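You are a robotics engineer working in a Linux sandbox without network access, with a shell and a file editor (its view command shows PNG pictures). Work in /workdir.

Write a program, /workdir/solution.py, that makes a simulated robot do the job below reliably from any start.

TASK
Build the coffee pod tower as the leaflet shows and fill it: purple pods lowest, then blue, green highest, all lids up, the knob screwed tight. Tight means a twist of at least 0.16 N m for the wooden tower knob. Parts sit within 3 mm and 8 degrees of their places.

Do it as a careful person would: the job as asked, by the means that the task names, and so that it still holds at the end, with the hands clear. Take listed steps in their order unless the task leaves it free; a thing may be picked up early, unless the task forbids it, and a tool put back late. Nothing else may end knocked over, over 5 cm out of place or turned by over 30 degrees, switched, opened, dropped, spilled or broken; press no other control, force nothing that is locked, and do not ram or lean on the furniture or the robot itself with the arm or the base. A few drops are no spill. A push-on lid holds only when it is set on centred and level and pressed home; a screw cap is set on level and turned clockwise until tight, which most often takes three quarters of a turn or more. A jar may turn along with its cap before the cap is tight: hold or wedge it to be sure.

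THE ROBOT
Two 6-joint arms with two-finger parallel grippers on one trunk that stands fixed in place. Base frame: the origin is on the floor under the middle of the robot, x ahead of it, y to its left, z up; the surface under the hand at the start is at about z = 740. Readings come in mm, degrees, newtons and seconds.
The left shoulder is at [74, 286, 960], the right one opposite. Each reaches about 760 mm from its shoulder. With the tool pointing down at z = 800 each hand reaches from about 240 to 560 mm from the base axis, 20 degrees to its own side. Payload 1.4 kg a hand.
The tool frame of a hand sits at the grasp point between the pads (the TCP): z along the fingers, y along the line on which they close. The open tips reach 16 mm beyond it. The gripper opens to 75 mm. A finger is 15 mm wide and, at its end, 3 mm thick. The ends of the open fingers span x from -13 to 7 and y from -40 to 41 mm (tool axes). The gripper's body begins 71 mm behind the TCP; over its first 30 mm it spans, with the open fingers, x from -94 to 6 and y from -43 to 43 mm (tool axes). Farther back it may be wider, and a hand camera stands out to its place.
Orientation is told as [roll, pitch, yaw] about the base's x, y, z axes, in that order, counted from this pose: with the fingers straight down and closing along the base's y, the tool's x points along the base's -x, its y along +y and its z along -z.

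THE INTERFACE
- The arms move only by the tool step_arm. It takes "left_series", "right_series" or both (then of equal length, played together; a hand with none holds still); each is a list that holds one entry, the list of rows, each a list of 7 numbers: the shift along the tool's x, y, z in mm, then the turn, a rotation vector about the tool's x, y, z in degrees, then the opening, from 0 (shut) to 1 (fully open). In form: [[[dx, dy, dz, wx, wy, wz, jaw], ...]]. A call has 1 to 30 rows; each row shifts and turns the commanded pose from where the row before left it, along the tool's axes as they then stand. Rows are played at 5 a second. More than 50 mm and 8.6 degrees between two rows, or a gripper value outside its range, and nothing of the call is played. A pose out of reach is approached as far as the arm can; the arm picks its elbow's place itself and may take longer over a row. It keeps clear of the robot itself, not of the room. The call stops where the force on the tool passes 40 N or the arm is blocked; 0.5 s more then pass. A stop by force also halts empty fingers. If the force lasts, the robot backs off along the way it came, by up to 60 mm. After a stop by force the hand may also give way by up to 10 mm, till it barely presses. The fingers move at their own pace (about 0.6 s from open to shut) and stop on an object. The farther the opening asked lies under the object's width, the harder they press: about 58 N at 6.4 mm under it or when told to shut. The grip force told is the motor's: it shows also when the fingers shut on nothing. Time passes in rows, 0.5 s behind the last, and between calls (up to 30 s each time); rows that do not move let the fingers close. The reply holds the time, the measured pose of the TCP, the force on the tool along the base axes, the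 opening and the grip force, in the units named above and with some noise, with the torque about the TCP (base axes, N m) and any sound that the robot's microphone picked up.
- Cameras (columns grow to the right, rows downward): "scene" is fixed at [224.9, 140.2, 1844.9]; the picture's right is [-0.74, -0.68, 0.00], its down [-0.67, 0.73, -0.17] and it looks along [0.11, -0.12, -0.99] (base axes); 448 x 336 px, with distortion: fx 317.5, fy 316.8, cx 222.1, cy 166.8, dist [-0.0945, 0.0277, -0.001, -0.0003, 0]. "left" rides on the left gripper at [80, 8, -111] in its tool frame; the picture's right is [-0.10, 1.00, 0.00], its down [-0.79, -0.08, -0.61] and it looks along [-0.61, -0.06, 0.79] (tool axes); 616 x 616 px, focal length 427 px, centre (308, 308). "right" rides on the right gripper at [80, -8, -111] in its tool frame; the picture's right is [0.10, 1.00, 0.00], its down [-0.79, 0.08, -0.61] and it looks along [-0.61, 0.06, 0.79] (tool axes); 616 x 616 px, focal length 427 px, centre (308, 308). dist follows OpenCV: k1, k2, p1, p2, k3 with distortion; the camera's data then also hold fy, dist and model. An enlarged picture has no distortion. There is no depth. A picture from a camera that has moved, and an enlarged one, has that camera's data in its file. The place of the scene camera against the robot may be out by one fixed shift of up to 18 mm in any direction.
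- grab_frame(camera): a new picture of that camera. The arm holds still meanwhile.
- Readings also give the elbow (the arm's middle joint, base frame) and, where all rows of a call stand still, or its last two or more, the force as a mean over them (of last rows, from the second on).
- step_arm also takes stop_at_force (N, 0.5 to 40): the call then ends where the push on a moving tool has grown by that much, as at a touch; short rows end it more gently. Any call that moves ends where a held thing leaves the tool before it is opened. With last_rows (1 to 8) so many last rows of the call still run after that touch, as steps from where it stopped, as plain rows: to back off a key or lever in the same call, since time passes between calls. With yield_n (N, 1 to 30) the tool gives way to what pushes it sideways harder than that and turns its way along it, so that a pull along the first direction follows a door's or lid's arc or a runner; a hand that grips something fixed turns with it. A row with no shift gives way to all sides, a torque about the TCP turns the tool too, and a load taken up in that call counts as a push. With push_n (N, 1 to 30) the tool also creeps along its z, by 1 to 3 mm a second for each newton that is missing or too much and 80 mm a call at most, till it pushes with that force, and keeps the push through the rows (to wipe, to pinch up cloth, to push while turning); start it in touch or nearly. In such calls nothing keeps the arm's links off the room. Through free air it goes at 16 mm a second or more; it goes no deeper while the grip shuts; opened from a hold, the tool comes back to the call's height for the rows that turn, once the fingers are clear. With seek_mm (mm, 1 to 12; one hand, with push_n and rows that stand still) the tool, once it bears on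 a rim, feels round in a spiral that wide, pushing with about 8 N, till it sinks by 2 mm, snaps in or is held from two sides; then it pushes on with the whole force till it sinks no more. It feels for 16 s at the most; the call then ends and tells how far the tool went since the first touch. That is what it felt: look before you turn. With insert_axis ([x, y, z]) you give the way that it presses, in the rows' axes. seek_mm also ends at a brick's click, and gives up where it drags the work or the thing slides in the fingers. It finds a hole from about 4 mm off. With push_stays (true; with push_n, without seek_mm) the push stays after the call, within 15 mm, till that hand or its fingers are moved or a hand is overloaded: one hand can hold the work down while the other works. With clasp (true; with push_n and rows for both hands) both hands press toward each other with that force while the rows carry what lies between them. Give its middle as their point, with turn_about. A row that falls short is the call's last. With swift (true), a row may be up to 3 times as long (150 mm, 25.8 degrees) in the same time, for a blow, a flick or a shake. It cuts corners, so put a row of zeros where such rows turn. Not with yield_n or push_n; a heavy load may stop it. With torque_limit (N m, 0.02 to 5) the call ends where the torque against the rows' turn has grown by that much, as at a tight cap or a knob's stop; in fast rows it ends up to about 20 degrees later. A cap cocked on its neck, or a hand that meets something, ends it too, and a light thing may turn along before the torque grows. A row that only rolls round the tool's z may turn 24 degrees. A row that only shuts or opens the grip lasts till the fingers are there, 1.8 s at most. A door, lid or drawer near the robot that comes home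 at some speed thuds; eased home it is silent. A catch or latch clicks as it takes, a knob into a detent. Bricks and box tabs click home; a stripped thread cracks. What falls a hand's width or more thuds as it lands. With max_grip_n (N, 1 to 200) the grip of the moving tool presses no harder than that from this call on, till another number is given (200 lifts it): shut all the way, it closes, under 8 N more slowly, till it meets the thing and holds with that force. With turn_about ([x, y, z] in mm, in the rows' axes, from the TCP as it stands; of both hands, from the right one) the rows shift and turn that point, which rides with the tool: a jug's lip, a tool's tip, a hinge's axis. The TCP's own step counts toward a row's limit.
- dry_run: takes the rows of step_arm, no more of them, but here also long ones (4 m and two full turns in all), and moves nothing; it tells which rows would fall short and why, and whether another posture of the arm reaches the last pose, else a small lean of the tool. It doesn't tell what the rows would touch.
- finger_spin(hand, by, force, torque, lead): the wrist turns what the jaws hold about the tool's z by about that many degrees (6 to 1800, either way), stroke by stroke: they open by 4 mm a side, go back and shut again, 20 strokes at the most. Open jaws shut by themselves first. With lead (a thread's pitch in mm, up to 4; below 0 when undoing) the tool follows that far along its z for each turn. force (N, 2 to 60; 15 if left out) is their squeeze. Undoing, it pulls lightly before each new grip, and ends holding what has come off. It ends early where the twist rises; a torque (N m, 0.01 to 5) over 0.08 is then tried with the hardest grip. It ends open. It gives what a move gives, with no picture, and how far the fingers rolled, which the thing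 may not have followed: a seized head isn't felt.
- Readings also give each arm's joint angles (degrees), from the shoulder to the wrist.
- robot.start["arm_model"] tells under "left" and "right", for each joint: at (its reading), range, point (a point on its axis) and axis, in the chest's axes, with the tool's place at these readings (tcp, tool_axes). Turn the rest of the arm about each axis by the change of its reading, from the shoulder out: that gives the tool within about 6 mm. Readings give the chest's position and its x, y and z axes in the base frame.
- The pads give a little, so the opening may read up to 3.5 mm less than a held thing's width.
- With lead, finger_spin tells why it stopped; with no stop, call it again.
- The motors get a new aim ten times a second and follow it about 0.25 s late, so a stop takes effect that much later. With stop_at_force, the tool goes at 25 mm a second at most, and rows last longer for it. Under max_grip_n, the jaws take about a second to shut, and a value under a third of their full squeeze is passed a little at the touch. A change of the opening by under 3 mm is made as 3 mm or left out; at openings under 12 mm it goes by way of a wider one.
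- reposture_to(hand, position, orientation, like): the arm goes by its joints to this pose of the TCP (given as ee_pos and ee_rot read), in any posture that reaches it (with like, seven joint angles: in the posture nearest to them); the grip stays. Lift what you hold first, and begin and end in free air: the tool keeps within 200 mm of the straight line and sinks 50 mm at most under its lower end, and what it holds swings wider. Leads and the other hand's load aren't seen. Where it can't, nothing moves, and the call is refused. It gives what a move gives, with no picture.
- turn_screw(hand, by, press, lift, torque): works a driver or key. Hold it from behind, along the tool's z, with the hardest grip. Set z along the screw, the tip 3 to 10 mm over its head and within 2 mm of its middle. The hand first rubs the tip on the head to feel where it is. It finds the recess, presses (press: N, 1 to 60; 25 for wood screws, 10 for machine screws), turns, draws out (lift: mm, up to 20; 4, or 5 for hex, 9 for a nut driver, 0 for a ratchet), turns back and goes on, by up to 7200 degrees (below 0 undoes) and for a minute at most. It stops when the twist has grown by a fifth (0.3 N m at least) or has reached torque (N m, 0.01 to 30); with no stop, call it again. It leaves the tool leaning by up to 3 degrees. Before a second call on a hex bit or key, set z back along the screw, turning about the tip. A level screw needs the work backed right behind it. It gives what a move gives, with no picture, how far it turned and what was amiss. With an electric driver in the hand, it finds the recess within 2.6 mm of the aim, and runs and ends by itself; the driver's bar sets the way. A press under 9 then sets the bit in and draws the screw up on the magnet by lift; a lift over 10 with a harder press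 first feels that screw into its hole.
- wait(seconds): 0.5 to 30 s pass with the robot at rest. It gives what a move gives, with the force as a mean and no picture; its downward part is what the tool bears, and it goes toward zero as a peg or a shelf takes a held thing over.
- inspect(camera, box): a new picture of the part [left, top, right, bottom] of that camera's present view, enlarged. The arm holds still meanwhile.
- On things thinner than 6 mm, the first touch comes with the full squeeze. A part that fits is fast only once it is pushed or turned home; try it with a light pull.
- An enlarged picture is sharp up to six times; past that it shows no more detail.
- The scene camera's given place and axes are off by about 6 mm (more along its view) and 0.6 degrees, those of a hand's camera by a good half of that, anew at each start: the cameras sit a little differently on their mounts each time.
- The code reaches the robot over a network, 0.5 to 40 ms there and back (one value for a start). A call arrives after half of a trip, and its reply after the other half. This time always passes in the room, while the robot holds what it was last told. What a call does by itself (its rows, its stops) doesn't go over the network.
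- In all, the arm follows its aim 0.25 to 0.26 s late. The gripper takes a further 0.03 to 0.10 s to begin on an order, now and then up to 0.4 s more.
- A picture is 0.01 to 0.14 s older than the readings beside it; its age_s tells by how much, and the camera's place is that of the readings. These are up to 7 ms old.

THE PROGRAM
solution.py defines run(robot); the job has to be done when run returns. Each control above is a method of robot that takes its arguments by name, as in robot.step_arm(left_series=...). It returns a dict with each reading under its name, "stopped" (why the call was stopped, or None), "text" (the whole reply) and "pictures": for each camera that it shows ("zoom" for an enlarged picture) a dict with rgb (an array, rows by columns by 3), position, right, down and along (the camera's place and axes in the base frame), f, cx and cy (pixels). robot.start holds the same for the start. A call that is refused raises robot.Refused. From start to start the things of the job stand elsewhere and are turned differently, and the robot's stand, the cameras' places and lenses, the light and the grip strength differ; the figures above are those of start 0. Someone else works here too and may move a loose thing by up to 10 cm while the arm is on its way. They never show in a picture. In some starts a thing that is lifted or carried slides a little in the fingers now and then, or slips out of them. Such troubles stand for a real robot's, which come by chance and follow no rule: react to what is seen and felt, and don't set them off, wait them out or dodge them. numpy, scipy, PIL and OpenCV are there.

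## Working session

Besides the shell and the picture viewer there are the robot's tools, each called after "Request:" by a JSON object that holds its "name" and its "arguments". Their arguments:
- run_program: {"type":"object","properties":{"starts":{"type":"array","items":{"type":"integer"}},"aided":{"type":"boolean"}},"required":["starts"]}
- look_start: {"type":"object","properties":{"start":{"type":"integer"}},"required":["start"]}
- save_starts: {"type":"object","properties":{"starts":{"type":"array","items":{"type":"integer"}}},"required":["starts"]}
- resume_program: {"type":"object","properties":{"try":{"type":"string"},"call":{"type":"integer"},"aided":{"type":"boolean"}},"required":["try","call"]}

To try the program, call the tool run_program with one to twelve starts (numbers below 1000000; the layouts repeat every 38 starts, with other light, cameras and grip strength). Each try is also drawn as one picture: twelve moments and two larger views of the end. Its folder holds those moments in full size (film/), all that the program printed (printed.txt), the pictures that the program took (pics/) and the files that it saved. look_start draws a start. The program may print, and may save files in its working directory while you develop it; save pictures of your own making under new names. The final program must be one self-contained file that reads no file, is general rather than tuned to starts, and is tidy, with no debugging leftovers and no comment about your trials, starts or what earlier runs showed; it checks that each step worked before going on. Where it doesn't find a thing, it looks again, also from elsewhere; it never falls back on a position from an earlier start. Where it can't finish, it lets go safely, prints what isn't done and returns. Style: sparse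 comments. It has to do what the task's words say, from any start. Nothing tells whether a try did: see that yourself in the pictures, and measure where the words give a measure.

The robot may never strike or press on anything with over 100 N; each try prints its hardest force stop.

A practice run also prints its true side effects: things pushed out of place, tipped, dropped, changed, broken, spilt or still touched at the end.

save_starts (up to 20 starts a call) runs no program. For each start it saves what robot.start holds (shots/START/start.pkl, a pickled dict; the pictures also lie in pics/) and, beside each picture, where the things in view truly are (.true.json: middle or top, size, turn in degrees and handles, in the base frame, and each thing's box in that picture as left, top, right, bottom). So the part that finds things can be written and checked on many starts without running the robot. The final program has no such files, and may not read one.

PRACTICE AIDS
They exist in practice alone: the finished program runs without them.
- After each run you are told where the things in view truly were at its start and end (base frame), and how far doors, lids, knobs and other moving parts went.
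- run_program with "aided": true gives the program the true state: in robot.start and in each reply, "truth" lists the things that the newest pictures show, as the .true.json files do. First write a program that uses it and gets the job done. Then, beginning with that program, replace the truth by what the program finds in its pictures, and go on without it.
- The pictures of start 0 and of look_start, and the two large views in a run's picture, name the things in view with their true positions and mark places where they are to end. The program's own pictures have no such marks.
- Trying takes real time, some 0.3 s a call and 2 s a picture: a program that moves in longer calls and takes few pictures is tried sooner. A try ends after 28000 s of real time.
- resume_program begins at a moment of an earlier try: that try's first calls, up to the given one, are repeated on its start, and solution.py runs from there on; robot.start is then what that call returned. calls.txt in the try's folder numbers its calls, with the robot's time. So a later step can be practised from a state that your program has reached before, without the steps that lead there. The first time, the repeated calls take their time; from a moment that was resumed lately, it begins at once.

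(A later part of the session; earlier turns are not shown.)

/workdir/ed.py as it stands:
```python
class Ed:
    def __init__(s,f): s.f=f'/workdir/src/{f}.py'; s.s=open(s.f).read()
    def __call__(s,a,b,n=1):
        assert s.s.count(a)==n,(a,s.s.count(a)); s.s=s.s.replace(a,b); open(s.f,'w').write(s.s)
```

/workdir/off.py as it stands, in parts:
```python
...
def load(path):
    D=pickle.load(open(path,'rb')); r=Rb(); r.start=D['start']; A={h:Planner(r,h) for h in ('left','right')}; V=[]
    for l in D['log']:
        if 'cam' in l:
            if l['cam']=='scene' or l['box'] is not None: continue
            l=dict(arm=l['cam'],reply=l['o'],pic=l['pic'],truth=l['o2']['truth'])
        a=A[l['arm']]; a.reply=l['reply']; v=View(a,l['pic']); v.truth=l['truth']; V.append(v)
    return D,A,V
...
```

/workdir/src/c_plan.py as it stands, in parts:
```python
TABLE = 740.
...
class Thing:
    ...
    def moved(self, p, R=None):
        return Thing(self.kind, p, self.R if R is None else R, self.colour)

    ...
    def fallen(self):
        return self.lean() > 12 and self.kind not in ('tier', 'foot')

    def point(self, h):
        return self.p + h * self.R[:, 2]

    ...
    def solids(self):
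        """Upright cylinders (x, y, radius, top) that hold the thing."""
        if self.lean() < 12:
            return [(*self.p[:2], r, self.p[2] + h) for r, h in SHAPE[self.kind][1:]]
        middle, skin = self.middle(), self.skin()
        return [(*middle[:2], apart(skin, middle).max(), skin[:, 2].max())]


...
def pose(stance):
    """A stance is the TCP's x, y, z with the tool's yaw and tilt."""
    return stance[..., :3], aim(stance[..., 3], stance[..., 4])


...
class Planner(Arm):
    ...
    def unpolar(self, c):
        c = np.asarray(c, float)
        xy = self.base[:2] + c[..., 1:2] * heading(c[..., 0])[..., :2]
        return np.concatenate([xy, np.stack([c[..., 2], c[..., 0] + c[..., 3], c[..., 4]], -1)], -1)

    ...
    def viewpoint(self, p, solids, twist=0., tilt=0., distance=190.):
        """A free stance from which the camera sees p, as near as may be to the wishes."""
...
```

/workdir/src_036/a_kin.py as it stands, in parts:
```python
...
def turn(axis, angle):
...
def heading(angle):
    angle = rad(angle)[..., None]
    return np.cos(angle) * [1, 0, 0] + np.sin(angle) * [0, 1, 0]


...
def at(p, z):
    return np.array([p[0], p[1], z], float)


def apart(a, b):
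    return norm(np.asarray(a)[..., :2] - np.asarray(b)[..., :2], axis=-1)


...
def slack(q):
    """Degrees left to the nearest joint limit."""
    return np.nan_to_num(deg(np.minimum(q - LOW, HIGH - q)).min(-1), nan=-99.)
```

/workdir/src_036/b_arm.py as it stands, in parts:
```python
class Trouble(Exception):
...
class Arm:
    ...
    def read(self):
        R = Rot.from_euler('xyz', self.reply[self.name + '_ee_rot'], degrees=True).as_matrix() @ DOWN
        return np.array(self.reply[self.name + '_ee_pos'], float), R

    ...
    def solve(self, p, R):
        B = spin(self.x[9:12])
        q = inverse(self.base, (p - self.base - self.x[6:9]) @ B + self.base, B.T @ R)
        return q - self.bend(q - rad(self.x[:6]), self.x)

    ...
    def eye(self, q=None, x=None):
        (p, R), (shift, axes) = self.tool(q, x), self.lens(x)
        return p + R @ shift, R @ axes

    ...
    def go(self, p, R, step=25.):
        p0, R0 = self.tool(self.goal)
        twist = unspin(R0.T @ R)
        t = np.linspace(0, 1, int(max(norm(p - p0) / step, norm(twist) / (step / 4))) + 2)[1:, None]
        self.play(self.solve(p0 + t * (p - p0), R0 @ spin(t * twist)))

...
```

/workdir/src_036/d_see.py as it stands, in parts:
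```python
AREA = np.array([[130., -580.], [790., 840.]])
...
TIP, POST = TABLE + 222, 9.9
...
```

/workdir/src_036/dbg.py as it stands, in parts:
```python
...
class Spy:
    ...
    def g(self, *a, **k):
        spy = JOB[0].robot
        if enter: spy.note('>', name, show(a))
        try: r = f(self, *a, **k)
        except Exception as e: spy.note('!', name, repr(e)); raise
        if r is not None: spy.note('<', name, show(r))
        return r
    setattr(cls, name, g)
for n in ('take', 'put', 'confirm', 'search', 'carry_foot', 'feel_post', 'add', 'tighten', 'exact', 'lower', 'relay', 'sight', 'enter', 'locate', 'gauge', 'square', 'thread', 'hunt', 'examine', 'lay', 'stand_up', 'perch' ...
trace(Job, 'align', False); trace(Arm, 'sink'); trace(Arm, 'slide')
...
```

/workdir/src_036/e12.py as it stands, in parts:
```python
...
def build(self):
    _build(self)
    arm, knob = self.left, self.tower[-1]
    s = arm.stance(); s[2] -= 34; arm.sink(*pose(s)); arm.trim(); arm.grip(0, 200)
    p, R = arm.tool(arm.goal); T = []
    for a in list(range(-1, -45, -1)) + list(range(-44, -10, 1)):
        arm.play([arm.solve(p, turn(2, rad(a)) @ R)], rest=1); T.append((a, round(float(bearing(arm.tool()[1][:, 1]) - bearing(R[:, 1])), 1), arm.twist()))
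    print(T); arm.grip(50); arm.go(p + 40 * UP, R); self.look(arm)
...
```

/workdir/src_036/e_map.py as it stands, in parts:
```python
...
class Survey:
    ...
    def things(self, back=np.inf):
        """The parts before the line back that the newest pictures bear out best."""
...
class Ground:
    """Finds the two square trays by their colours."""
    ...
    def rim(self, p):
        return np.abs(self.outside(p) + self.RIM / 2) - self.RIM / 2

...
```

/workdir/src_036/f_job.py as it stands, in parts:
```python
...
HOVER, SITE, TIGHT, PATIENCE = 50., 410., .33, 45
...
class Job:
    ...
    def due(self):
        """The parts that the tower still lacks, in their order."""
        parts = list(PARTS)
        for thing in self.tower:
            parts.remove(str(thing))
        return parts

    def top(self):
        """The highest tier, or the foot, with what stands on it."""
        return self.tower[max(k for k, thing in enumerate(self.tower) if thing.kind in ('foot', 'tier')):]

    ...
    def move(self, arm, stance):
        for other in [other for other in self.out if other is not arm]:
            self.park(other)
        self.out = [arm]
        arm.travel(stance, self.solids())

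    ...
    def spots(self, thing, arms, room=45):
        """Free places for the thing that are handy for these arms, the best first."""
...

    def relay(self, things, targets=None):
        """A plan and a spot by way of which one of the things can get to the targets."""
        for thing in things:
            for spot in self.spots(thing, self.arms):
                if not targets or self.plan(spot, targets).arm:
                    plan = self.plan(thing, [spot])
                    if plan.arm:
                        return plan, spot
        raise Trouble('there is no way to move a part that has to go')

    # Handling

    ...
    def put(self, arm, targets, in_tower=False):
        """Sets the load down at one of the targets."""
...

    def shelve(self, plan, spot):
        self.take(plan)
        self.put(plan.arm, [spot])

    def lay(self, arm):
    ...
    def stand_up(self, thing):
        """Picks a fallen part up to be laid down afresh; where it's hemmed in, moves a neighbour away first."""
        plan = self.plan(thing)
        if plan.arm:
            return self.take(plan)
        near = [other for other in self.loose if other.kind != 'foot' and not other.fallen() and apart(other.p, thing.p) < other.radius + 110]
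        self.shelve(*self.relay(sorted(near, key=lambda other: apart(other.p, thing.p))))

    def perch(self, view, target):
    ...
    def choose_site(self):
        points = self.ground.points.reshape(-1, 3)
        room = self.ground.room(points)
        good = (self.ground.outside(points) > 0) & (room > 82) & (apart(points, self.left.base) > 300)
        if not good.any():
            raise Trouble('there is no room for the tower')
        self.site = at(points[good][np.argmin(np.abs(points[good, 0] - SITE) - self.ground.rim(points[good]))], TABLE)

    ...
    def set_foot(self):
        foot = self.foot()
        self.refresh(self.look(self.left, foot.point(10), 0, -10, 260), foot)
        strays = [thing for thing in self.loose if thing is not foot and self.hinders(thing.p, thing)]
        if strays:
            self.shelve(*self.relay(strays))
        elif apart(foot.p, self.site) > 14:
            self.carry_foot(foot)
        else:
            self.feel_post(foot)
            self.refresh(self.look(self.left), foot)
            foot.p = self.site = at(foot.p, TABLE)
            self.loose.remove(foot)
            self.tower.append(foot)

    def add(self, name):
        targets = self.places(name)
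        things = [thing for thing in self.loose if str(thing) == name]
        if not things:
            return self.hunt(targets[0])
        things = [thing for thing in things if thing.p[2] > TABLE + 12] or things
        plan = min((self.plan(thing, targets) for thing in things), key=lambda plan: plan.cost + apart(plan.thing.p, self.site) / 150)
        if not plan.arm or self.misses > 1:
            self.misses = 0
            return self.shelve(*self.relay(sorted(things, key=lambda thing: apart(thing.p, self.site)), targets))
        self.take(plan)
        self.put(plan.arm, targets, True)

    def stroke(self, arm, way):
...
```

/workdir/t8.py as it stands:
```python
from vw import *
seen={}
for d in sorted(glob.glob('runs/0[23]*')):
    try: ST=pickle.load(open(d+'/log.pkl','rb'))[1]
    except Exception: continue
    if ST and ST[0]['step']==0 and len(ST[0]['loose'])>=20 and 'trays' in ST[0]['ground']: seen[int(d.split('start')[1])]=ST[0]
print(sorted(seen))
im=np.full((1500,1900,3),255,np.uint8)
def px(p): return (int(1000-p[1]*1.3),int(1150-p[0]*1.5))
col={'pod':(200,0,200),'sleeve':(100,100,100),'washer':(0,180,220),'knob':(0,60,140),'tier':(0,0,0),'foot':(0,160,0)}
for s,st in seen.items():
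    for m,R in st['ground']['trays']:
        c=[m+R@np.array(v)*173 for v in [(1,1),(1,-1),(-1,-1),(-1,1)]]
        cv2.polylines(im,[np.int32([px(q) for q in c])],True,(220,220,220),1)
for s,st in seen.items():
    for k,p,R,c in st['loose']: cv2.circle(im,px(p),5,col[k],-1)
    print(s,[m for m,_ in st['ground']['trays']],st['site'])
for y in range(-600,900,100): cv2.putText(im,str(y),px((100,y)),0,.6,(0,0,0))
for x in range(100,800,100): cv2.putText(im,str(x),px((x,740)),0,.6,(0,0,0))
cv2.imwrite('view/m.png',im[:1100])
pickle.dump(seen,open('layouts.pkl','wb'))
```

View /workdir/view/m.png

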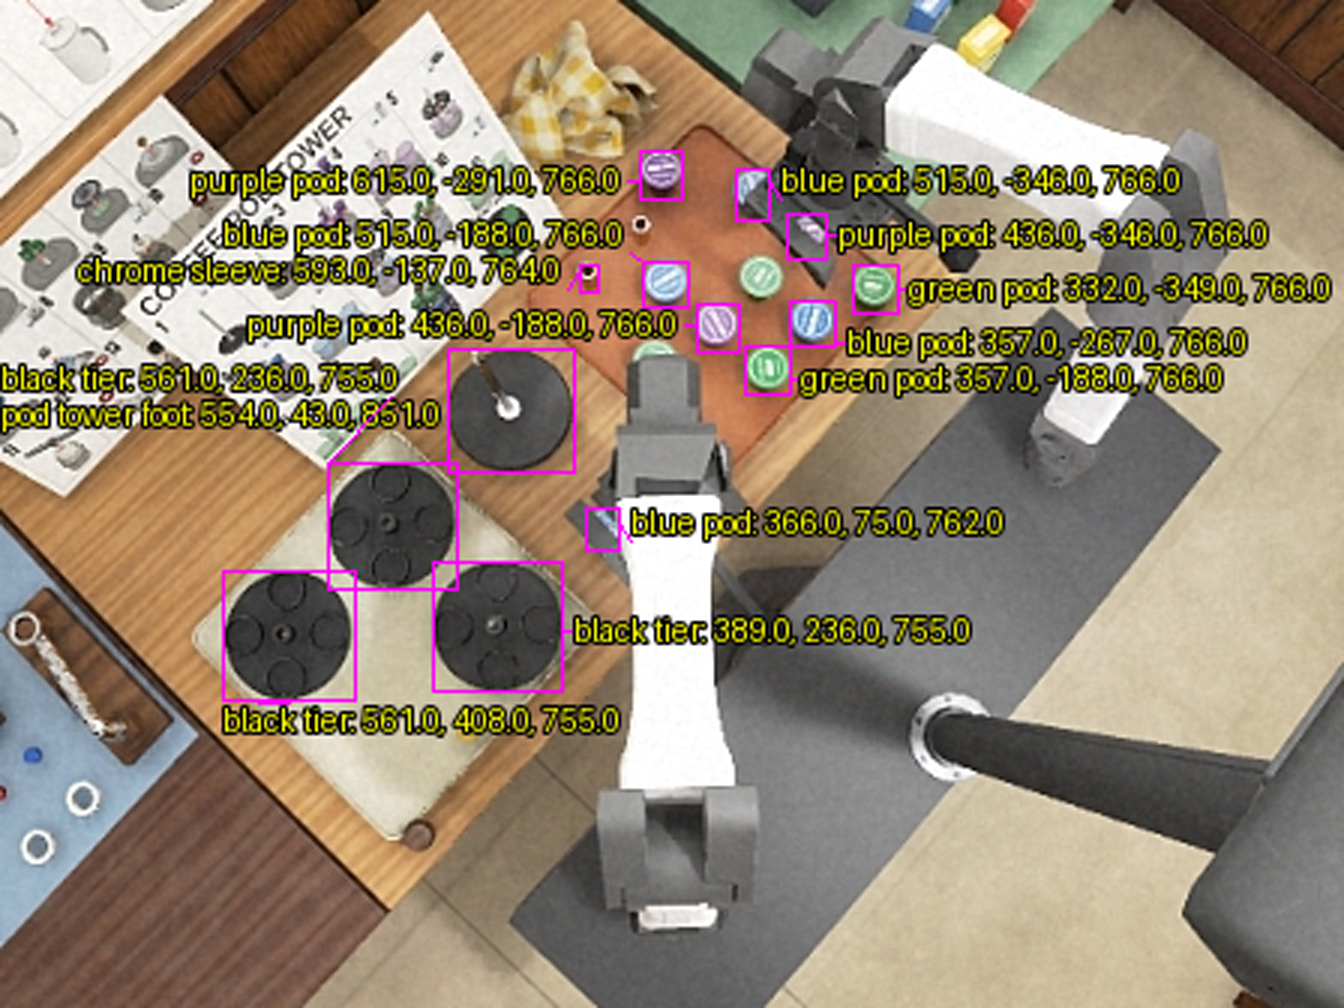

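```bash
cd /workdir && sed -i "s/    if ST and ST\[0\]/    if isinstance(ST,list) and ST and ST[0]/" t8.py && OMP_NUM_THREADS=1 python t8.py
```

```text
[2, 3, 4, 5, 6, 7, 8, 9, 10, 11, 12, 13, 14, 15, 16, 17, 18, 19, 20, 21, 22, 23, 24, 25, 26, 27, 28, 29, 30, 31, 32]
2 [array([490., -84.]), array([498., 456.])] [382. 188. 740.]
3 [array([ 534., -224.]), array([510., 328.])] [410.  52. 740.]
4 [array([ 422., -216.]), array([434., 328.])] [410.  56. 740.]
5 [array([ 486., -224.]), array([482., 328.])] [374.  52. 740.]
6 [array([474., -60.]), array([474., 484.])] [410. 212. 740.]
7 [array([ 382., -124.]), array([382., 424.])] [410. 148. 740.]
8 [array([434., -44.]), array([446., 500.])] [410. 228. 740.]
10 [array([ 534., -120.]), array([522., 432.])] [414. 152. 740.]
11 [array([ 434., -172.]), array([426., 380.])] [410. 104. 740.]
12 [array([478., -24.]), array([470., 528.])] [410. 252. 740.]
13 [array([ 490., -160.]), array([470., 396.])] [410. 116. 740.]
9 [array([ 422., -132.]), array([418., 420.])] [410. 144. 740.]
14 [array([430., -72.]), array([402., 464.])] [410. 196. 740.]
15 [array([ 510., -192.]), array([546., 352.])] [410.  84. 740.]
16 [array([518., -76.]), array([522., 476.])] [410. 200. 740.]
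17 [array([ 418., -128.]), array([430., 428.])] [410. 148. 740.]
18 [array([ 366., -176.]), array([358., 364.])] [410.  96. 740.]
19 [array([ 494., -132.]), array([498., 420.])] [410. 144. 740.]
20 [array([490., -28.]), array([490., 520.])] [410. 244. 740.]
21 [array([ 422., -184.]), array([430., 372.])] [410.  96. 740.]
22 [array([ 486., -184.]), array([498., 368.])] [410.  92. 740.]
23 [array([ 418., -124.]), array([414., 428.])] [410. 152. 740.]
24 [array([ 438., -176.]), array([414., 368.])] [410.  96. 740.]
25 [array([ 362., -228.]), array([366., 324.])] [410.  48. 740.]
26 [array([ 490., -224.]), array([486., 324.])] [410.  48. 740.]
27 [array([ 534., -128.]), array([530., 420.])] [422. 148. 740.]
28 [array([ 374., -108.]), array([370., 440.])] [410. 168. 740.]
29 [array([ 438., -120.]), array([434., 432.])] [410. 156. 740.]
30 [array([478., -16.]), array([486., 524.])] [410. 256. 740.]
31 [array([478., -32.]), array([486., 524.])] [410. 248. 740.]
32 [array([ 486., -128.]), array([462., 424.])] [410. 148. 740.]
```

View /workdir/view/m.png

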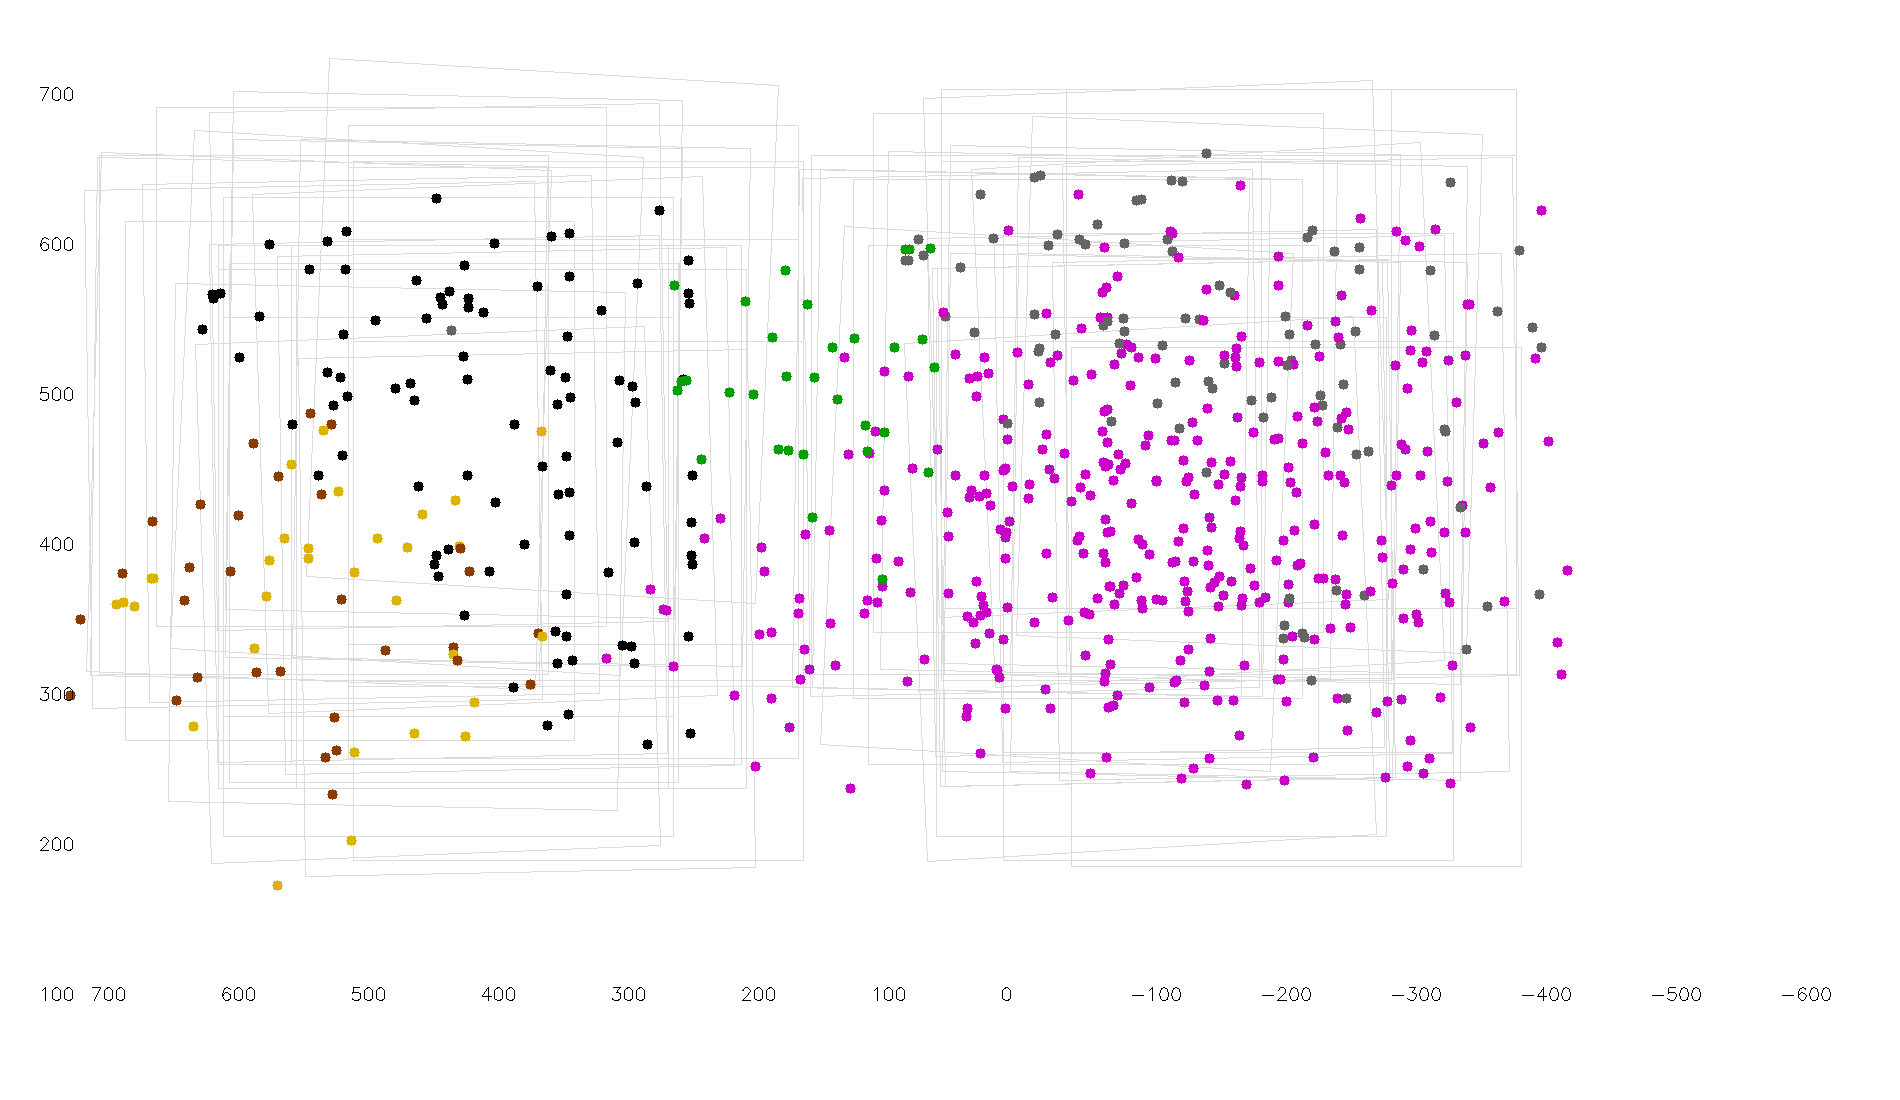

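```bash
cd /workdir && cat > e_tmp.py <<'EOF'
from ed import Ed
r=Ed('f_job')
r('''    def relay(self, things, targets=None):
        """A plan and a spot by way of which one of the things can get to the targets."""
        for thing in things:
            for spot in self.spots(thing, self.arms):
                if not targets or self.plan(spot, targets).arm:
                    plan = self.plan(thing, [spot])
                    if plan.arm:
                        return plan, spot
        raise Trouble('there is no way to move a part that has to go')

''','')
r('''    def shelve(self, plan, spot):
        self.take(plan)
        self.put(plan.arm, [spot])
''','''    def shift(self, things, targets=None):
        """Moves one of the things to a free spot from which it can get to the targets; tells whether there was a way."""
        for thing in things:
            for spot in self.spots(thing, self.arms):
                if not targets or self.plan(spot, targets).arm:
                    plan = self.plan(thing, [spot])
                    if plan.arm:
                        self.take(plan)
                        self.put(plan.arm, [spot])
                        return True
        return False

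    def make_room(self, thing):
        """Moves a neighbour of a hemmed-in thing away."""
        near = [other for other in self.loose if other is not thing and other.kind != 'foot' and not other.fallen()
                and apart(other.p, thing.p) < other.radius + 110]
        if not self.shift(sorted(near, key=lambda other: apart(other.p, thing.p) - other.radius)):
            raise Trouble(f'there is no way to get at the {thing}')
''')
r('''        """Picks a fallen part up to be laid down afresh; where it's hemmed in, moves a neighbour away first."""
        plan = self.plan(thing)
        if plan.arm:
            return self.take(plan)
        near = [other for other in self.loose if other.kind != 'foot' and not other.fallen() and apart(other.p, thing.p) < other.radius + 110]
        self.shelve(*self.relay(sorted(near, key=lambda other: apart(other.p, thing.p))))
''','''        """Picks a fallen part up to be laid down afresh."""
        plan = self.plan(thing)
        if plan.arm:
            self.take(plan)
        else:
            self.make_room(thing)
''')
r('''        if strays:
            self.shelve(*self.relay(strays))
''','''        if strays:
            if not self.shift(strays):
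                self.make_room(strays[0])
''')
r('''        if not plan.arm or self.misses > 1:
            self.misses = 0
            return self.shelve(*self.relay(sorted(things, key=lambda thing: apart(thing.p, self.site)), targets))
        self.take(plan)
        self.put(plan.arm, targets, True)
''','''        if plan.arm and self.misses < 2:
            self.take(plan)
            return self.put(plan.arm, targets, True)
        self.misses = 0
        things.sort(key=lambda thing: apart(thing.p, self.site))
        if not self.shift(things, targets):
            self.make_room(things[0])
''')
r=Ed('dbg')
r("'relay', ","'shift', 'make_room', ")
EOF
python e_tmp.py; rm e_tmp.py; ./mk.sh src/dbg.py; cat off.py | head -20; cat mk.sh
cat > dry.py <<'EOF'
"""Kinematics-only run of the job on synthetic layouts."""
import sys,pickle,time,traceback
exec(''.join(open(f'/workdir/src/{n}.py').read() for n in ('a_kin','b_arm','c_plan','d_see','e_map','f_job')))
np.set_printoptions(precision=0,suppress=True,linewidth=200)
L=pickle.load(open('/workdir/layouts.pkl','rb'))
class FA(Planner):
    def play(s,path,rest=0,**o):
        for q in path:
            if slack(q)<0: raise Trouble('a pose is out of reach')
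            s.goal=q
        if 'torque_limit' in o: raise Trouble('torque')
    def joints(s): return s.goal
    def opening(s): return s.width
    def force(s): return np.zeros(3)
    def twist(s): return 1.
    def anchor(s,later=False): pass
    def trim(s,*a,**k): pass
    def steer(s,*a,**k): pass
    def sink(s,p,R,*a): s.go(p,R,8); return 0.
    def grip(s,w,f=None):
        s.jaw=w/75; s.width=w or J.next; return s.width
class FV:
    def __init__(s,arm): s.arm=arm; s.p=arm.eye()[0]
    def hide(s,*a): pass
    def post(s,*a): pass
    def follow(s,t,*a,**k): return t.moved(at(t.p,950)),1,1
def crossing(l): return np.zeros(3)
class FJ(Job):
    def look(s,arm,p=None,*w):
        if p is not None: s.move(arm,arm.viewpoint(p,s.solids(),*w))
        return FV(arm)
    def refresh(s,*a): pass
    def gauge(s,v): return v.arm.load
    def align(s,*a): return np.zeros(3)
    def perch(s,v,t): return t.moved(t.p)
    def locate(s): s.look(s.left,s.top()[0].point(20),0,-10,240); s.doubt=False
    def take(s,plan): s.next=plan.grasp.width; s.log.append(f'{plan.arm.name[0]}:{plan.thing}:{plan.cost:.0f}'); Job.take(s,plan)
    def hunt(s,t): s.loose.append(t.moved(at(t.p,743),np.eye(3)))
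    def carry_foot(s,f): s.next=POST; Job.carry_foot(s,f)
    def feel_post(s,f):
        s.next=POST
        try: Job.feel_post(s,f)
        except Trouble as e:
            if 'square' not in str(e): raise
        f.R=turn(2,s.rng.uniform(0,1.57))
    def tighten(s): s.next=33.8; Job.tighten(s)
    def step(s):
        try: Job.step(s)
        except Trouble as e:
            s.tr.append(f'[{len(s.tower)}] {e}')
            if len(s.tr)>6: raise RuntimeError('cap')
def make(seed):
    global J
    rng=np.random.default_rng(seed); k=rng.choice(list(L)); st=L[k]; J=FJ.__new__(FJ); J.arms=[]
    for dd in L[rng.choice([28,29,30,31,32,25,26])]['arms']:
        a=FA.__new__(FA); a.__dict__.update(dd); a.load=None; a.adrift=False; a.width=75*a.jaw; a.shunned=[]; J.arms.append(a); a.goal=a.solve(*pose(a.unpolar([65*a.side,200,1010,0,0])))
    J.left,J.right=J.arms; mid=np.mean([m for m,_ in st['ground']['trays']],0); d=np.array([rng.uniform(355,540),rng.uniform(40,262)])-mid
    J.ground=g=Ground.__new__(Ground); g.trays=[(m+d,R) for m,R in st['ground']['trays']]; g.front,g.back=st['ground']['front']+d[0],st['ground']['back']+d[0]
    n=np.int32((AREA[1]-AREA[0])/4)[::-1]; g.points=at(AREA[0],TABLE+2)+4*np.stack([*np.indices(n)[::-1],np.zeros(n)],-1)
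    J.loose=[Thing(kk,p+[*d,0],R,c) for kk,p,R,c in st['loose']]
    far=rng.integers(21)
    for i,t in enumerate(J.loose):
        for _ in range(20):
            q=t.p+rng.uniform(0,70 if i==far else 15)*heading(rng.uniform(0,360))
            if all(apart(q,o.p)>t.radius+o.radius+4 for o in J.loose if o is not t) and g.rim(q)>min(t.radius*.8,g.rim(t.p)) and g.front-25<q[0]<g.back: t.p=q; break
        if t.kind=='tier': t.R=turn(2,rng.uniform(0,7))
    J.tower,J.unseen,J.ghosts,J.out,J.doubt,J.tight,J.patience,J.misses,J.rng,J.log,J.tr=[],[],[],[],False,False,PATIENCE,0,rng,[],[]
    Planner.rear=g.back+25; J.robot=type('R',(),{'Refused':KeyError}); J.src=k; J.mid=mid+d
    return J
if __name__=='__main__':
  for seed in eval(sys.argv[1]):
    t0=time.time(); J=make(seed); err=''
    if len(J.loose)<21: continue
    try: J.choose_site(); J.build()
    except (Trouble,RuntimeError) as e: err=f'FAIL {e} due {J.due()[:1]} '+str([(str(t),t.p[:2]) for t in J.loose if [str(t)]==J.due()[:1]])
    except Exception: err=traceback.format_exc()
    print(seed,'src',J.src,J.mid,'takes',len(J.log),f'{time.time()-t0:.0f}s',err,dict(Counter(J.tr)) or '',flush=True)
EOF
OMP_NUM_THREADS=1 timeout 400 python dry.py 'range(3)'
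```

```text
import pickle,sys,glob,time,os
for f in ('a_kin','b_arm','c_plan','d_see','e_map','f_job'):
    if os.path.exists(f'/workdir/src/{f}.py'): exec(compile(open(f'/workdir/src/{f}.py').read(),f'/workdir/src/{f}.py','exec'))
from mont import mont
np.set_printoptions(precision=2,suppress=True,linewidth=220)
class Rb: pass
def load(path):
    D=pickle.load(open(path,'rb')); r=Rb(); r.start=D['start']; A={h:Planner(r,h) for h in ('left','right')}; V=[]
    for l in D['log']:
        if 'cam' in l:
            if l['cam']=='scene' or l['box'] is not None: continue
            l=dict(arm=l['cam'],reply=l['o'],pic=l['pic'],truth=l['o2']['truth'])
        a=A[l['arm']]; a.reply=l['reply']; v=View(a,l['pic']); v.truth=l['truth']; V.append(v)
    return D,A,V
def draw(v,things,scale=1.5,rows=430,col=(0,0,255),im=None):
    if im is None: im=cv2.resize(np.uint8(v.image[:rows,:,::-1]*(.6+.4*v.free[:rows,:,None])),None,fx=scale,fy=scale,interpolation=cv2.INTER_CUBIC)
    for t in things:
        P=t.p+contour(t,v.p)[0]@t.R.T
        for uv in v.project(P): cv2.circle(im,tuple(np.int32(np.clip((uv+.5)*scale-.5,-1e4,1e4)*16)),12,col,-1,cv2.LINE_AA,4)
    return im
#!/bin/bash
cd /workdir; cat src/a_kin.py src/b_arm.py src/c_plan.py src/d_see.py src/e_map.py src/f_job.py "$@" > solution.py; python -m py_compile solution.py
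0 src 28 [405.  49.] takes 23 48s  
1 src 16 [531.  72.] takes 26 41s  
2 src 27 [410. 221.] takes 22 43s  
```

```bash
cd /workdir && (OMP_NUM_THREADS=1 nohup nice python dry.py 'range(3,55)' > dry_a.txt 2>&1 &) ; (OMP_NUM_THREADS=1 nohup nice python dry.py 'range(55,107)' > dry_b.txt 2>&1 &) ; sleep 1
```

```text
(no output)
```

Request:
{"name": "run_program", "arguments": {"starts": [28,33,34,35,36,37], "aided": true}}

```text
start 28: the program ran to its end; ended at 1944 s after 1654 calls; force stops 0; side effects: none; picture: runs/037_start28/film.png
truly, at the start (base frame, mm): pod tower foot middle [465.0, 152.0, 851.0], turned 3.0 degrees; black tier middle [461.0, 508.0, 755.0], turned -90.0 degrees; purple pod middle [287.0, 15.0, 766.0], turned -134.0 degrees; purple pod middle [319.0, -76.0, 766.0], turned -19.0 degrees; purple pod middle [241.0, -339.0, 762.0], turned -69.0 degrees; purple pod middle [399.0, -154.0, 766.0], turned 121.0 degrees; chrome sleeve middle [475.0, -23.0, 764.0], turned -89.0 degrees; black tier middle [461.0, 336.0, 755.0], turned -90.0 degrees; blue pod middle [241.0, -156.0, 766.0], turned -64.0 degrees; blue pod middle [255.0, 182.0, 762.0], turned 106.0 degrees; blue pod middle [398.0, -75.0, 766.0], turned 76.0 degrees; blue pod middle [429.0, -318.0, 762.0], turned 125.0 degrees; chrome sleeve middle [332.0, -229.0, 764.0], turned -139.0 degrees; black tier middle [289.0, 336.0, 755.0], turned -90.0 degrees; green pod middle [240.0, -77.0, 766.0], turned -39.0 degrees; green pod middle [335.0, -322.0, 762.0], turned -167.0 degrees
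truly, at the end (base frame, mm): pod tower foot middle [415.0, 151.0, 851.0], turned -24.0 degrees; black tier middle [416.0, 151.0, 829.0], turned 157.0 degrees; purple pod middle [368.0, 133.0, 782.0], turned 100.0 degrees; black tier middle [415.0, 151.0, 767.0], turned -113.0 degrees; blue pod middle [398.0, 197.0, 844.0], turned -38.0 degrees; blue pod middle [370.0, 132.0, 844.0], turned 144.0 degrees; black tier middle [415.0, 151.0, 891.0], turned 157.0 degrees; green pod middle [396.0, 198.0, 906.0], turned -10.0 degrees; green pod middle [435.0, 105.0, 906.0], turned -118.0 degrees; green pod middle [462.0, 169.0, 906.0], turned 156.0 degrees; green pod middle [369.0, 132.0, 906.0], turned -172.0 degrees; chrome sleeve middle [415.0, 151.0, 922.0], turned -13.0 degrees; brass collar middle [415.0, 151.0, 946.0], turned 80.0 degrees; wooden tower knob middle [415.0, 151.0, 966.0], turned -160.0 degrees; ginger tin middle [335.0, -585.0, 778.0], turned -95.0 degrees; tier tray middle [375.0, 422.0, 746.0], turned -90.0 degrees
calls 1654 views 165 time 1943.6 cpu 242 tower 21

start 33: the program ran to its end; ended at 2112 s after 1794 calls; force stops 0; side effects: none; picture: runs/037_start33/film.png
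truly, at the start (base frame, mm): pod tower foot middle [547.0, 134.0, 851.0], turned -93.0 degrees; black tier middle [548.0, 501.0, 755.0], turned -86.0 degrees; purple pod middle [408.0, 108.0, 762.0], turned 57.0 degrees; purple pod middle [436.0, -88.0, 766.0], turned -20.0 degrees; purple pod middle [436.0, -246.0, 766.0], turned 50.0 degrees; purple pod middle [515.0, -167.0, 766.0], turned 120.0 degrees; chrome sleeve middle [593.0, -37.0, 764.0], turned -90.0 degrees; black tier middle [561.0, 329.0, 755.0], turned -86.0 degrees; blue pod middle [357.0, -167.0, 766.0], turned -65.0 degrees; blue pod middle [436.0, -9.0, 766.0], turned 5.0 degrees; blue pod middle [515.0, -88.0, 766.0], turned 75.0 degrees; blue pod middle [515.0, -246.0, 766.0], turned 145.0 degrees; chrome sleeve middle [610.0, -166.0, 764.0], turned -47.0 degrees; black tier middle [389.0, 317.0, 755.0], turned -86.0 degrees; green pod middle [357.0, -88.0, 766.0], turned -40.0 degrees; green pod middle [357.0, -246.0, 766.0], turned 30.0 degrees
truly, at the end (base frame, mm): pod tower foot middle [413.0, 138.0, 851.0], turned -115.0 degrees; black tier middle [413.0, 138.0, 891.0], turned -115.0 degrees; black tier middle [413.0, 138.0, 829.0], turned -28.0 degrees; blue pod middle [366.0, 124.0, 844.0], turned -76.0 degrees; chrome sleeve middle [413.0, 139.0, 922.0], turned -8.0 degrees; black tier middle [413.0, 138.0, 767.0], turned -116.0 degrees; green pod middle [397.0, 185.0, 906.0], turned -39.0 degrees; green pod middle [431.0, 92.0, 906.0], turned 20.0 degrees; green pod middle [367.0, 123.0, 906.0], turned 130.0 degrees; green pod middle [461.0, 156.0, 906.0], turned 170.0 degrees; brass collar middle [413.0, 138.0, 946.0], turned -5.0 degrees; wooden tower knob middle [413.0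, 138.0, 966.0], turned -151.0 degrees; ginger tin middle [435.0, -585.0, 778.0], turned -95.0 degrees; tier tray middle [469.0, 409.0, 746.0], turned -86.0 degrees; paprika tin middle [440.0, -680.0, 778.0], turned -86.0 degrees
[state 45 tower 19 call 1387 view 143] Trying again: stopped in row 6 (left hand): the held thing left the tool; the commanded pose is now the measured one
calls 1794 views 175 time 2111.6 cpu 246 tower 21

start 34: the program ran to its end; ended at 2163 s after 1912 calls; force stops 0; side effects: none; picture: runs/037_start34/film.png
truly, at the start (base frame, mm): pod tower foot middle [459.0, 135.0, 851.0], turned -91.0 degrees; black tier middle [488.0, 498.0, 755.0], turned -87.0 degrees; purple pod middle [333.0, 61.0, 762.0], turned 37.0 degrees; purple pod middle [386.0, -88.0, 766.0], turned -20.0 degrees; purple pod middle [473.0, -329.0, 762.0], turned 91.0 degrees; purple pod middle [465.0, -167.0, 766.0], turned 120.0 degrees; chrome sleeve middle [543.0, -37.0, 764.0], turned -90.0 degrees; black tier middle [496.0, 326.0, 755.0], turned -87.0 degrees; blue pod middle [307.0, -167.0, 766.0], turned -65.0 degrees; blue pod middle [320.0, 169.0, 762.0], turned 105.0 degrees; blue pod middle [465.0, -88.0, 766.0], turned 75.0 degrees; blue pod middle [465.0, -246.0, 766.0], turned 145.0 degrees; chrome sleeve middle [543.0, -127.0, 764.0], turned -90.0 degrees; black tier middle [324.0, 318.0, 755.0], turned -87.0 degrees; green pod middle [307.0, -88.0, 766.0], turned -40.0 degrees; green pod middle [307.0, -246.0, 766.0], turned 30.0 degrees
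truly, at the end (base frame, mm): pod tower foot middle [396.0, 138.0, 851.0], turned -115.0 degrees; black tier middle [396.0, 138.0, 891.0], turned -117.0 degrees; purple pod middle [443.0, 155.0, 782.0], turned 66.0 degrees; purple pod middle [380.0, 185.0, 782.0], turned -41.0 degrees; purple pod middle [350.0, 121.0, 782.0], turned 98.0 degrees; black tier middle [396.0, 138.0, 767.0], turned -116.0 degrees; blue pod middle [379.0, 186.0, 844.0], turned -84.0 degrees; blue pod middle [444.0, 156.0, 844.0], turned -135.0 degrees; blue pod middle [349.0, 122.0, 844.0], turned 43.0 degrees; blue pod middle [413.0, 92.0, 844.0], turned -125.0 degrees; chrome sleeve middle [396.0, 138.0, 922.0], turned -37.0 degrees; black tier middle [396.0, 138.0, 829.0], turned -25.0 degrees; green pod middle [349.0, 124.0, 906.0], turned 16.0 degrees; green pod middle [445.0, 153.0, 906.0], turned 120.0 degrees; green pod middle [381.0, 186.0, 906.0], turned 70.0 degrees; green pod middle [412.0, 90.0, 906.0], turned 150.0 degrees
[state 27 tower 12 call 905 view 106] Trying again: the post is not where it was
calls 1912 views 177 time 2163.2 cpu 249 tower 21

start 35: the program ran to its end; ended at 2303 s after 2055 calls; force stops 0; side effects: none; picture: runs/037_start35/film.png
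truly, at the start (base frame, mm): pod tower foot middle [468.0, 88.0, 851.0], turned -84.0 degrees; black tier middle [521.0, 460.0, 755.0], turned -89.0 degrees; purple pod middle [307.0, -59.0, 766.0], turned -90.0 degrees; purple pod middle [386.0, -138.0, 766.0], turned -20.0 degrees; purple pod middle [386.0, -296.0, 766.0], turned 50.0 degrees; purple pod middle [465.0, -217.0, 766.0], turned 120.0 degrees; chrome sleeve middle [543.0, -87.0, 764.0], turned -90.0 degrees; black tier middle [523.0, 288.0, 755.0], turned -89.0 degrees; blue pod middle [307.0, -217.0, 766.0], turned -65.0 degrees; blue pod middle [386.0, -59.0, 766.0], turned 5.0 degrees; blue pod middle [465.0, -138.0, 766.0], turned 75.0 degrees; blue pod middle [418.0, -377.0, 762.0], turned -6.0 degrees; chrome sleeve middle [458.0, -316.0, 764.0], turned -138.0 degrees; black tier middle [351.0, 286.0, 755.0], turned -89.0 degrees; green pod middle [307.0, -138.0, 766.0], turned -40.0 degrees; green pod middle [307.0, -296.0, 766.0], turned 30.0 degrees
truly, at the end (base frame, mm): pod tower foot middle [418.0, 93.0, 851.0], turned -120.0 degrees; black tier middle [418.0, 93.0, 891.0], turned -122.0 degrees; purple pod middle [467.0, 105.0, 782.0], turned -20.0 degrees; purple pod middle [407.0, 141.0, 782.0], turned 130.0 degrees; black tier middle [418.0, 93.0, 767.0], turned -121.0 degrees; blue pod middle [404.0, 141.0, 844.0], turned -81.0 degrees; blue pod middle [371.0, 79.0, 844.0], turned 44.0 degrees; black tier middle [418.0, 93.0, 829.0], turned -29.0 degrees; green pod middle [369.0, 81.0, 906.0], turned 18.0 degrees; green pod middle [406.0, 143.0, 906.0], turned 59.0 degrees; green pod middle [429.0, 45.0, 906.0], turned -172.0 degrees; green pod middle [468.0, 104.0, 906.0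], turned 157.0 degrees; chrome sleeve middle [418.0, 93.0, 922.0], turned 150.0 degrees; brass collar middle [418.0, 93.0, 946.0], turned 165.0 degrees; wooden tower knob middle [418.0, 93.0, 966.0], turned -77.0 degrees; ginger tin middle [385.0, -635.0, 778.0], turned -95.0 degrees
[state 26 tower 12 call 837 view 100] Trying again: the post is not where it was
[state 30 tower 12 call 1129 view 112] Trying again: the sleeve sticks on the post
calls 2055 views 180 time 2302.6 cpu 252 tower 21

start 36: the program ran to its end; ended at 2423 s after 1991 calls; force stops 0; side effects: none; picture: runs/037_start36/film.png
truly, at the start (base frame, mm): pod tower foot middle [572.0, 156.0, 851.0], turned -93.0 degrees; black tier middle [611.0, 508.0, 755.0], turned -90.0 degrees; purple pod middle [407.0, -9.0, 766.0], turned -90.0 degrees; purple pod middle [486.0, -88.0, 766.0], turned -20.0 degrees; purple pod middle [486.0, -246.0, 766.0], turned 50.0 degrees; purple pod middle [565.0, -167.0, 766.0], turned 120.0 degrees; chrome sleeve middle [643.0, -37.0, 764.0], turned -90.0 degrees; black tier middle [611.0, 336.0, 755.0], turned -90.0 degrees; blue pod middle [441.0, -328.0, 762.0], turned -94.0 degrees; blue pod middle [486.0, -9.0, 766.0], turned 5.0 degrees; blue pod middle [565.0, -88.0, 766.0], turned 75.0 degrees; blue pod middle [615.0, -244.0, 766.0], turned -171.0 degrees; chrome sleeve middle [514.0, -329.0, 760.0], turned -10.0 degrees; black tier middle [439.0, 336.0, 755.0], turned -90.0 degrees; green pod middle [407.0, -88.0, 766.0], turned -40.0 degrees; green pod middle [407.0, -246.0, 766.0], turned 30.0 degrees
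truly, at the end (base frame, mm): black tier middle [418.0, 149.0, 891.0], turned -114.0 degrees; purple pod middle [370.0, 131.0, 782.0], turned 41.0 degrees; black tier middle [418.0, 149.0, 829.0], turned -113.0 degrees; blue pod middle [372.0, 130.0, 844.0], turned -77.0 degrees; blue pod middle [401.0, 195.0, 844.0], turned -44.0 degrees; chrome sleeve middle [417.0, 149.0, 922.0], turned 13.0 degrees; black tier middle [417.0, 149.0, 767.0], turned -114.0 degrees; green pod middle [372.0, 132.0, 906.0], turned 19.0 degrees; green pod middle [435.0, 103.0, 906.0], turned 100.0 degrees; green pod middle [401.0, 196.0, 906.0], turned 78.0 degrees; green pod middle [465.0, 167.0, 906.0], turned 40.0 degrees; brass collar middle [417.0, 149.0, 946.0], turned -150.0 degrees; wooden tower knob middle [417.0, 149.0, 966.0], turned -8.0 degrees; ginger tin middle [485.0, -585.0, 778.0], turned -95.0 degrees
[state 44 tower 18 call 1316 view 142] Trying again: stopped in row 9 (left hand): the held thing left the tool; the commanded pose is now the measured one
[state 50 tower 18 call 1422 view 153] Trying again: stopped in row 4 (left hand): the held thing left the tool; the commanded pose is now the measured one
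[state 52 tower 18 call 1448 view 156] Trying again: stopped in row 4 (left hand): the held thing left the tool; the commanded pose is now the measured one
calls 1991 views 201 time 2422.8 cpu 268 tower 21

start 37: the program ran to its end; ended at 1621 s after 1405 calls; force stops 0; side effects: none; picture: runs/037_start37/film.png
truly, at the start (base frame, mm): pod tower foot middle [469.0, 92.0, 851.0], turned 92.0 degrees; black tier middle [461.0, 444.0, 755.0], turned -90.0 degrees; purple pod middle [258.0, 24.0, 762.0], turned -177.0 degrees; purple pod middle [336.0, -138.0, 766.0], turned -20.0 degrees; purple pod middle [260.0, -298.0, 766.0], turned 69.0 degrees; purple pod middle [424.0, -221.0, 766.0], turned -180.0 degrees; chrome sleeve middle [493.0, -87.0, 764.0], turned -90.0 degrees; black tier middle [462.0, 272.0, 755.0], turned -90.0 degrees; blue pod middle [257.0, -217.0, 766.0], turned -65.0 degrees; blue pod middle [336.0, -59.0, 766.0], turned 5.0 degrees; blue pod middle [415.0, -138.0, 766.0], turned 75.0 degrees; chrome sleeve middle [483.0, -373.0, 760.0], turned -83.0 degrees; black tier middle [290.0, 271.0, 755.0], turned -90.0 degrees; green pod middle [257.0, -138.0, 766.0], turned -40.0 degrees; green pod middle [213.0, -374.0, 762.0], turned -82.0 degrees; green pod middle [399.0, -311.0, 766.0], turned 173.0 degrees
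truly, at the end (base frame, mm): pod tower foot middle [412.0, 93.0, 851.0], turned 60.0 degrees; black tier middle [413.0, 93.0, 829.0], turned -122.0 degrees; purple pod middle [364.0, 82.0, 782.0], turned -38.0 degrees; purple pod middle [401.0, 142.0, 782.0], turned 68.0 degrees; purple pod middle [424.0, 45.0, 782.0], turned -120.0 degrees; black tier middle [412.0, 93.0, 767.0], turned -122.0 degrees; blue pod middle [402.0, 141.0, 844.0], turned -55.0 degrees; blue pod middle [364.0, 81.0, 844.0], turned 43.0 degrees; black tier middle [413.0, 92.0, 891.0], turned -32.0 degrees; green pod middle [424.0, 44.0, 906.0], turned 0.0 degrees; green pod middle [461.0, 104.0, 906.0], turned 89.0 degrees; green pod middle [402.0, 141.0, 906.0], turned -147.0 degrees; green pod middle [364.0, 80.0, 906.0], turned 100.0 degrees; chrome sleeve middle [241.0, 36.0, 760.0], turned 65.0 degrees; wooden tower knob middle [254.0, 491.0, 759.0], turned -19.0 degrees; ginger tin middle [335.0, -635.0, 778.0], turned -95.0 degrees
[state 43 tower 18 call 1344 view 138] Trying again: the sleeve is not where it was
[state 45 tower 18 call 1350 view 140] Trying again: the sleeve is not where it was
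[state 47 tower 18 call 1356 view 142] Trying again: the sleeve is not where it was
[state 49 tower 18 call 1362 view 144] Trying again: the sleeve is not where it was
[state 51 tower 18 call 1368 view 146] Trying again: the sleeve is not where it was
[state 53 tower 18 call 1374 view 148] Trying again: the sleeve is not where it was
[state 55 tower 18 call 1380 view 150] Trying again: the sleeve is not where it was
[state 57 tower 18 call 1386 view 152] Trying again: the sleeve is not where it was
[state 59 tower 18 call 1392 view 154] Trying again: the sleeve is not where it was
[state 61 tower 18 call 1398 view 156] Trying again: the sleeve is not where it was
[state 63 tower 18 call 1404 view 158] the sleeve is not where it was
esh(self.look(arm, thing.middle(), .6 * arm.polar(stance)[3], -10, 200), None if awry else thing)
    ~~~~~~~~~~~~^^^^^^^^^^^^^^^^^^^^^^^^^^^^^^^^^^^^^^^^^^^^^^^^^^^^^^^^^^^^^^^^^^^^^^^^^^^^^^^^^^^^^^^^^^^^^^
  File "solution.py", line 1405, in refresh
    raise Trouble(f'the {thing} is not where it was')
<run_path>.Trouble: the sleeve is not where it was

During handling of the above exception, another exception occurred:

Traceback (most recent call last):
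  File "solution.py", line 2145, in work
    try: _work(self)
         ~~~~~^^^^^^
  File "solution.py", line 2047, in work
    self.build()
    ~~~~~~~~~~^^
  File "solution.py", line 2040, in build
    self.step()
    ~~~~~~~~~^^
  File "solution.py", line 2159, in step
    if len(TROUBLES) > CAP: print(e); raise RuntimeError('debug cap')
                                      ^^^^^^^^^^^^^^^^^^^^^^^^^^^^^^^
RuntimeError: debug cap

Not finished (debug cap). Still to do: sleeve, washer, knob, tightening the knob
calls 1405 views 158 time 1620.6 cpu 246 tower 18
```

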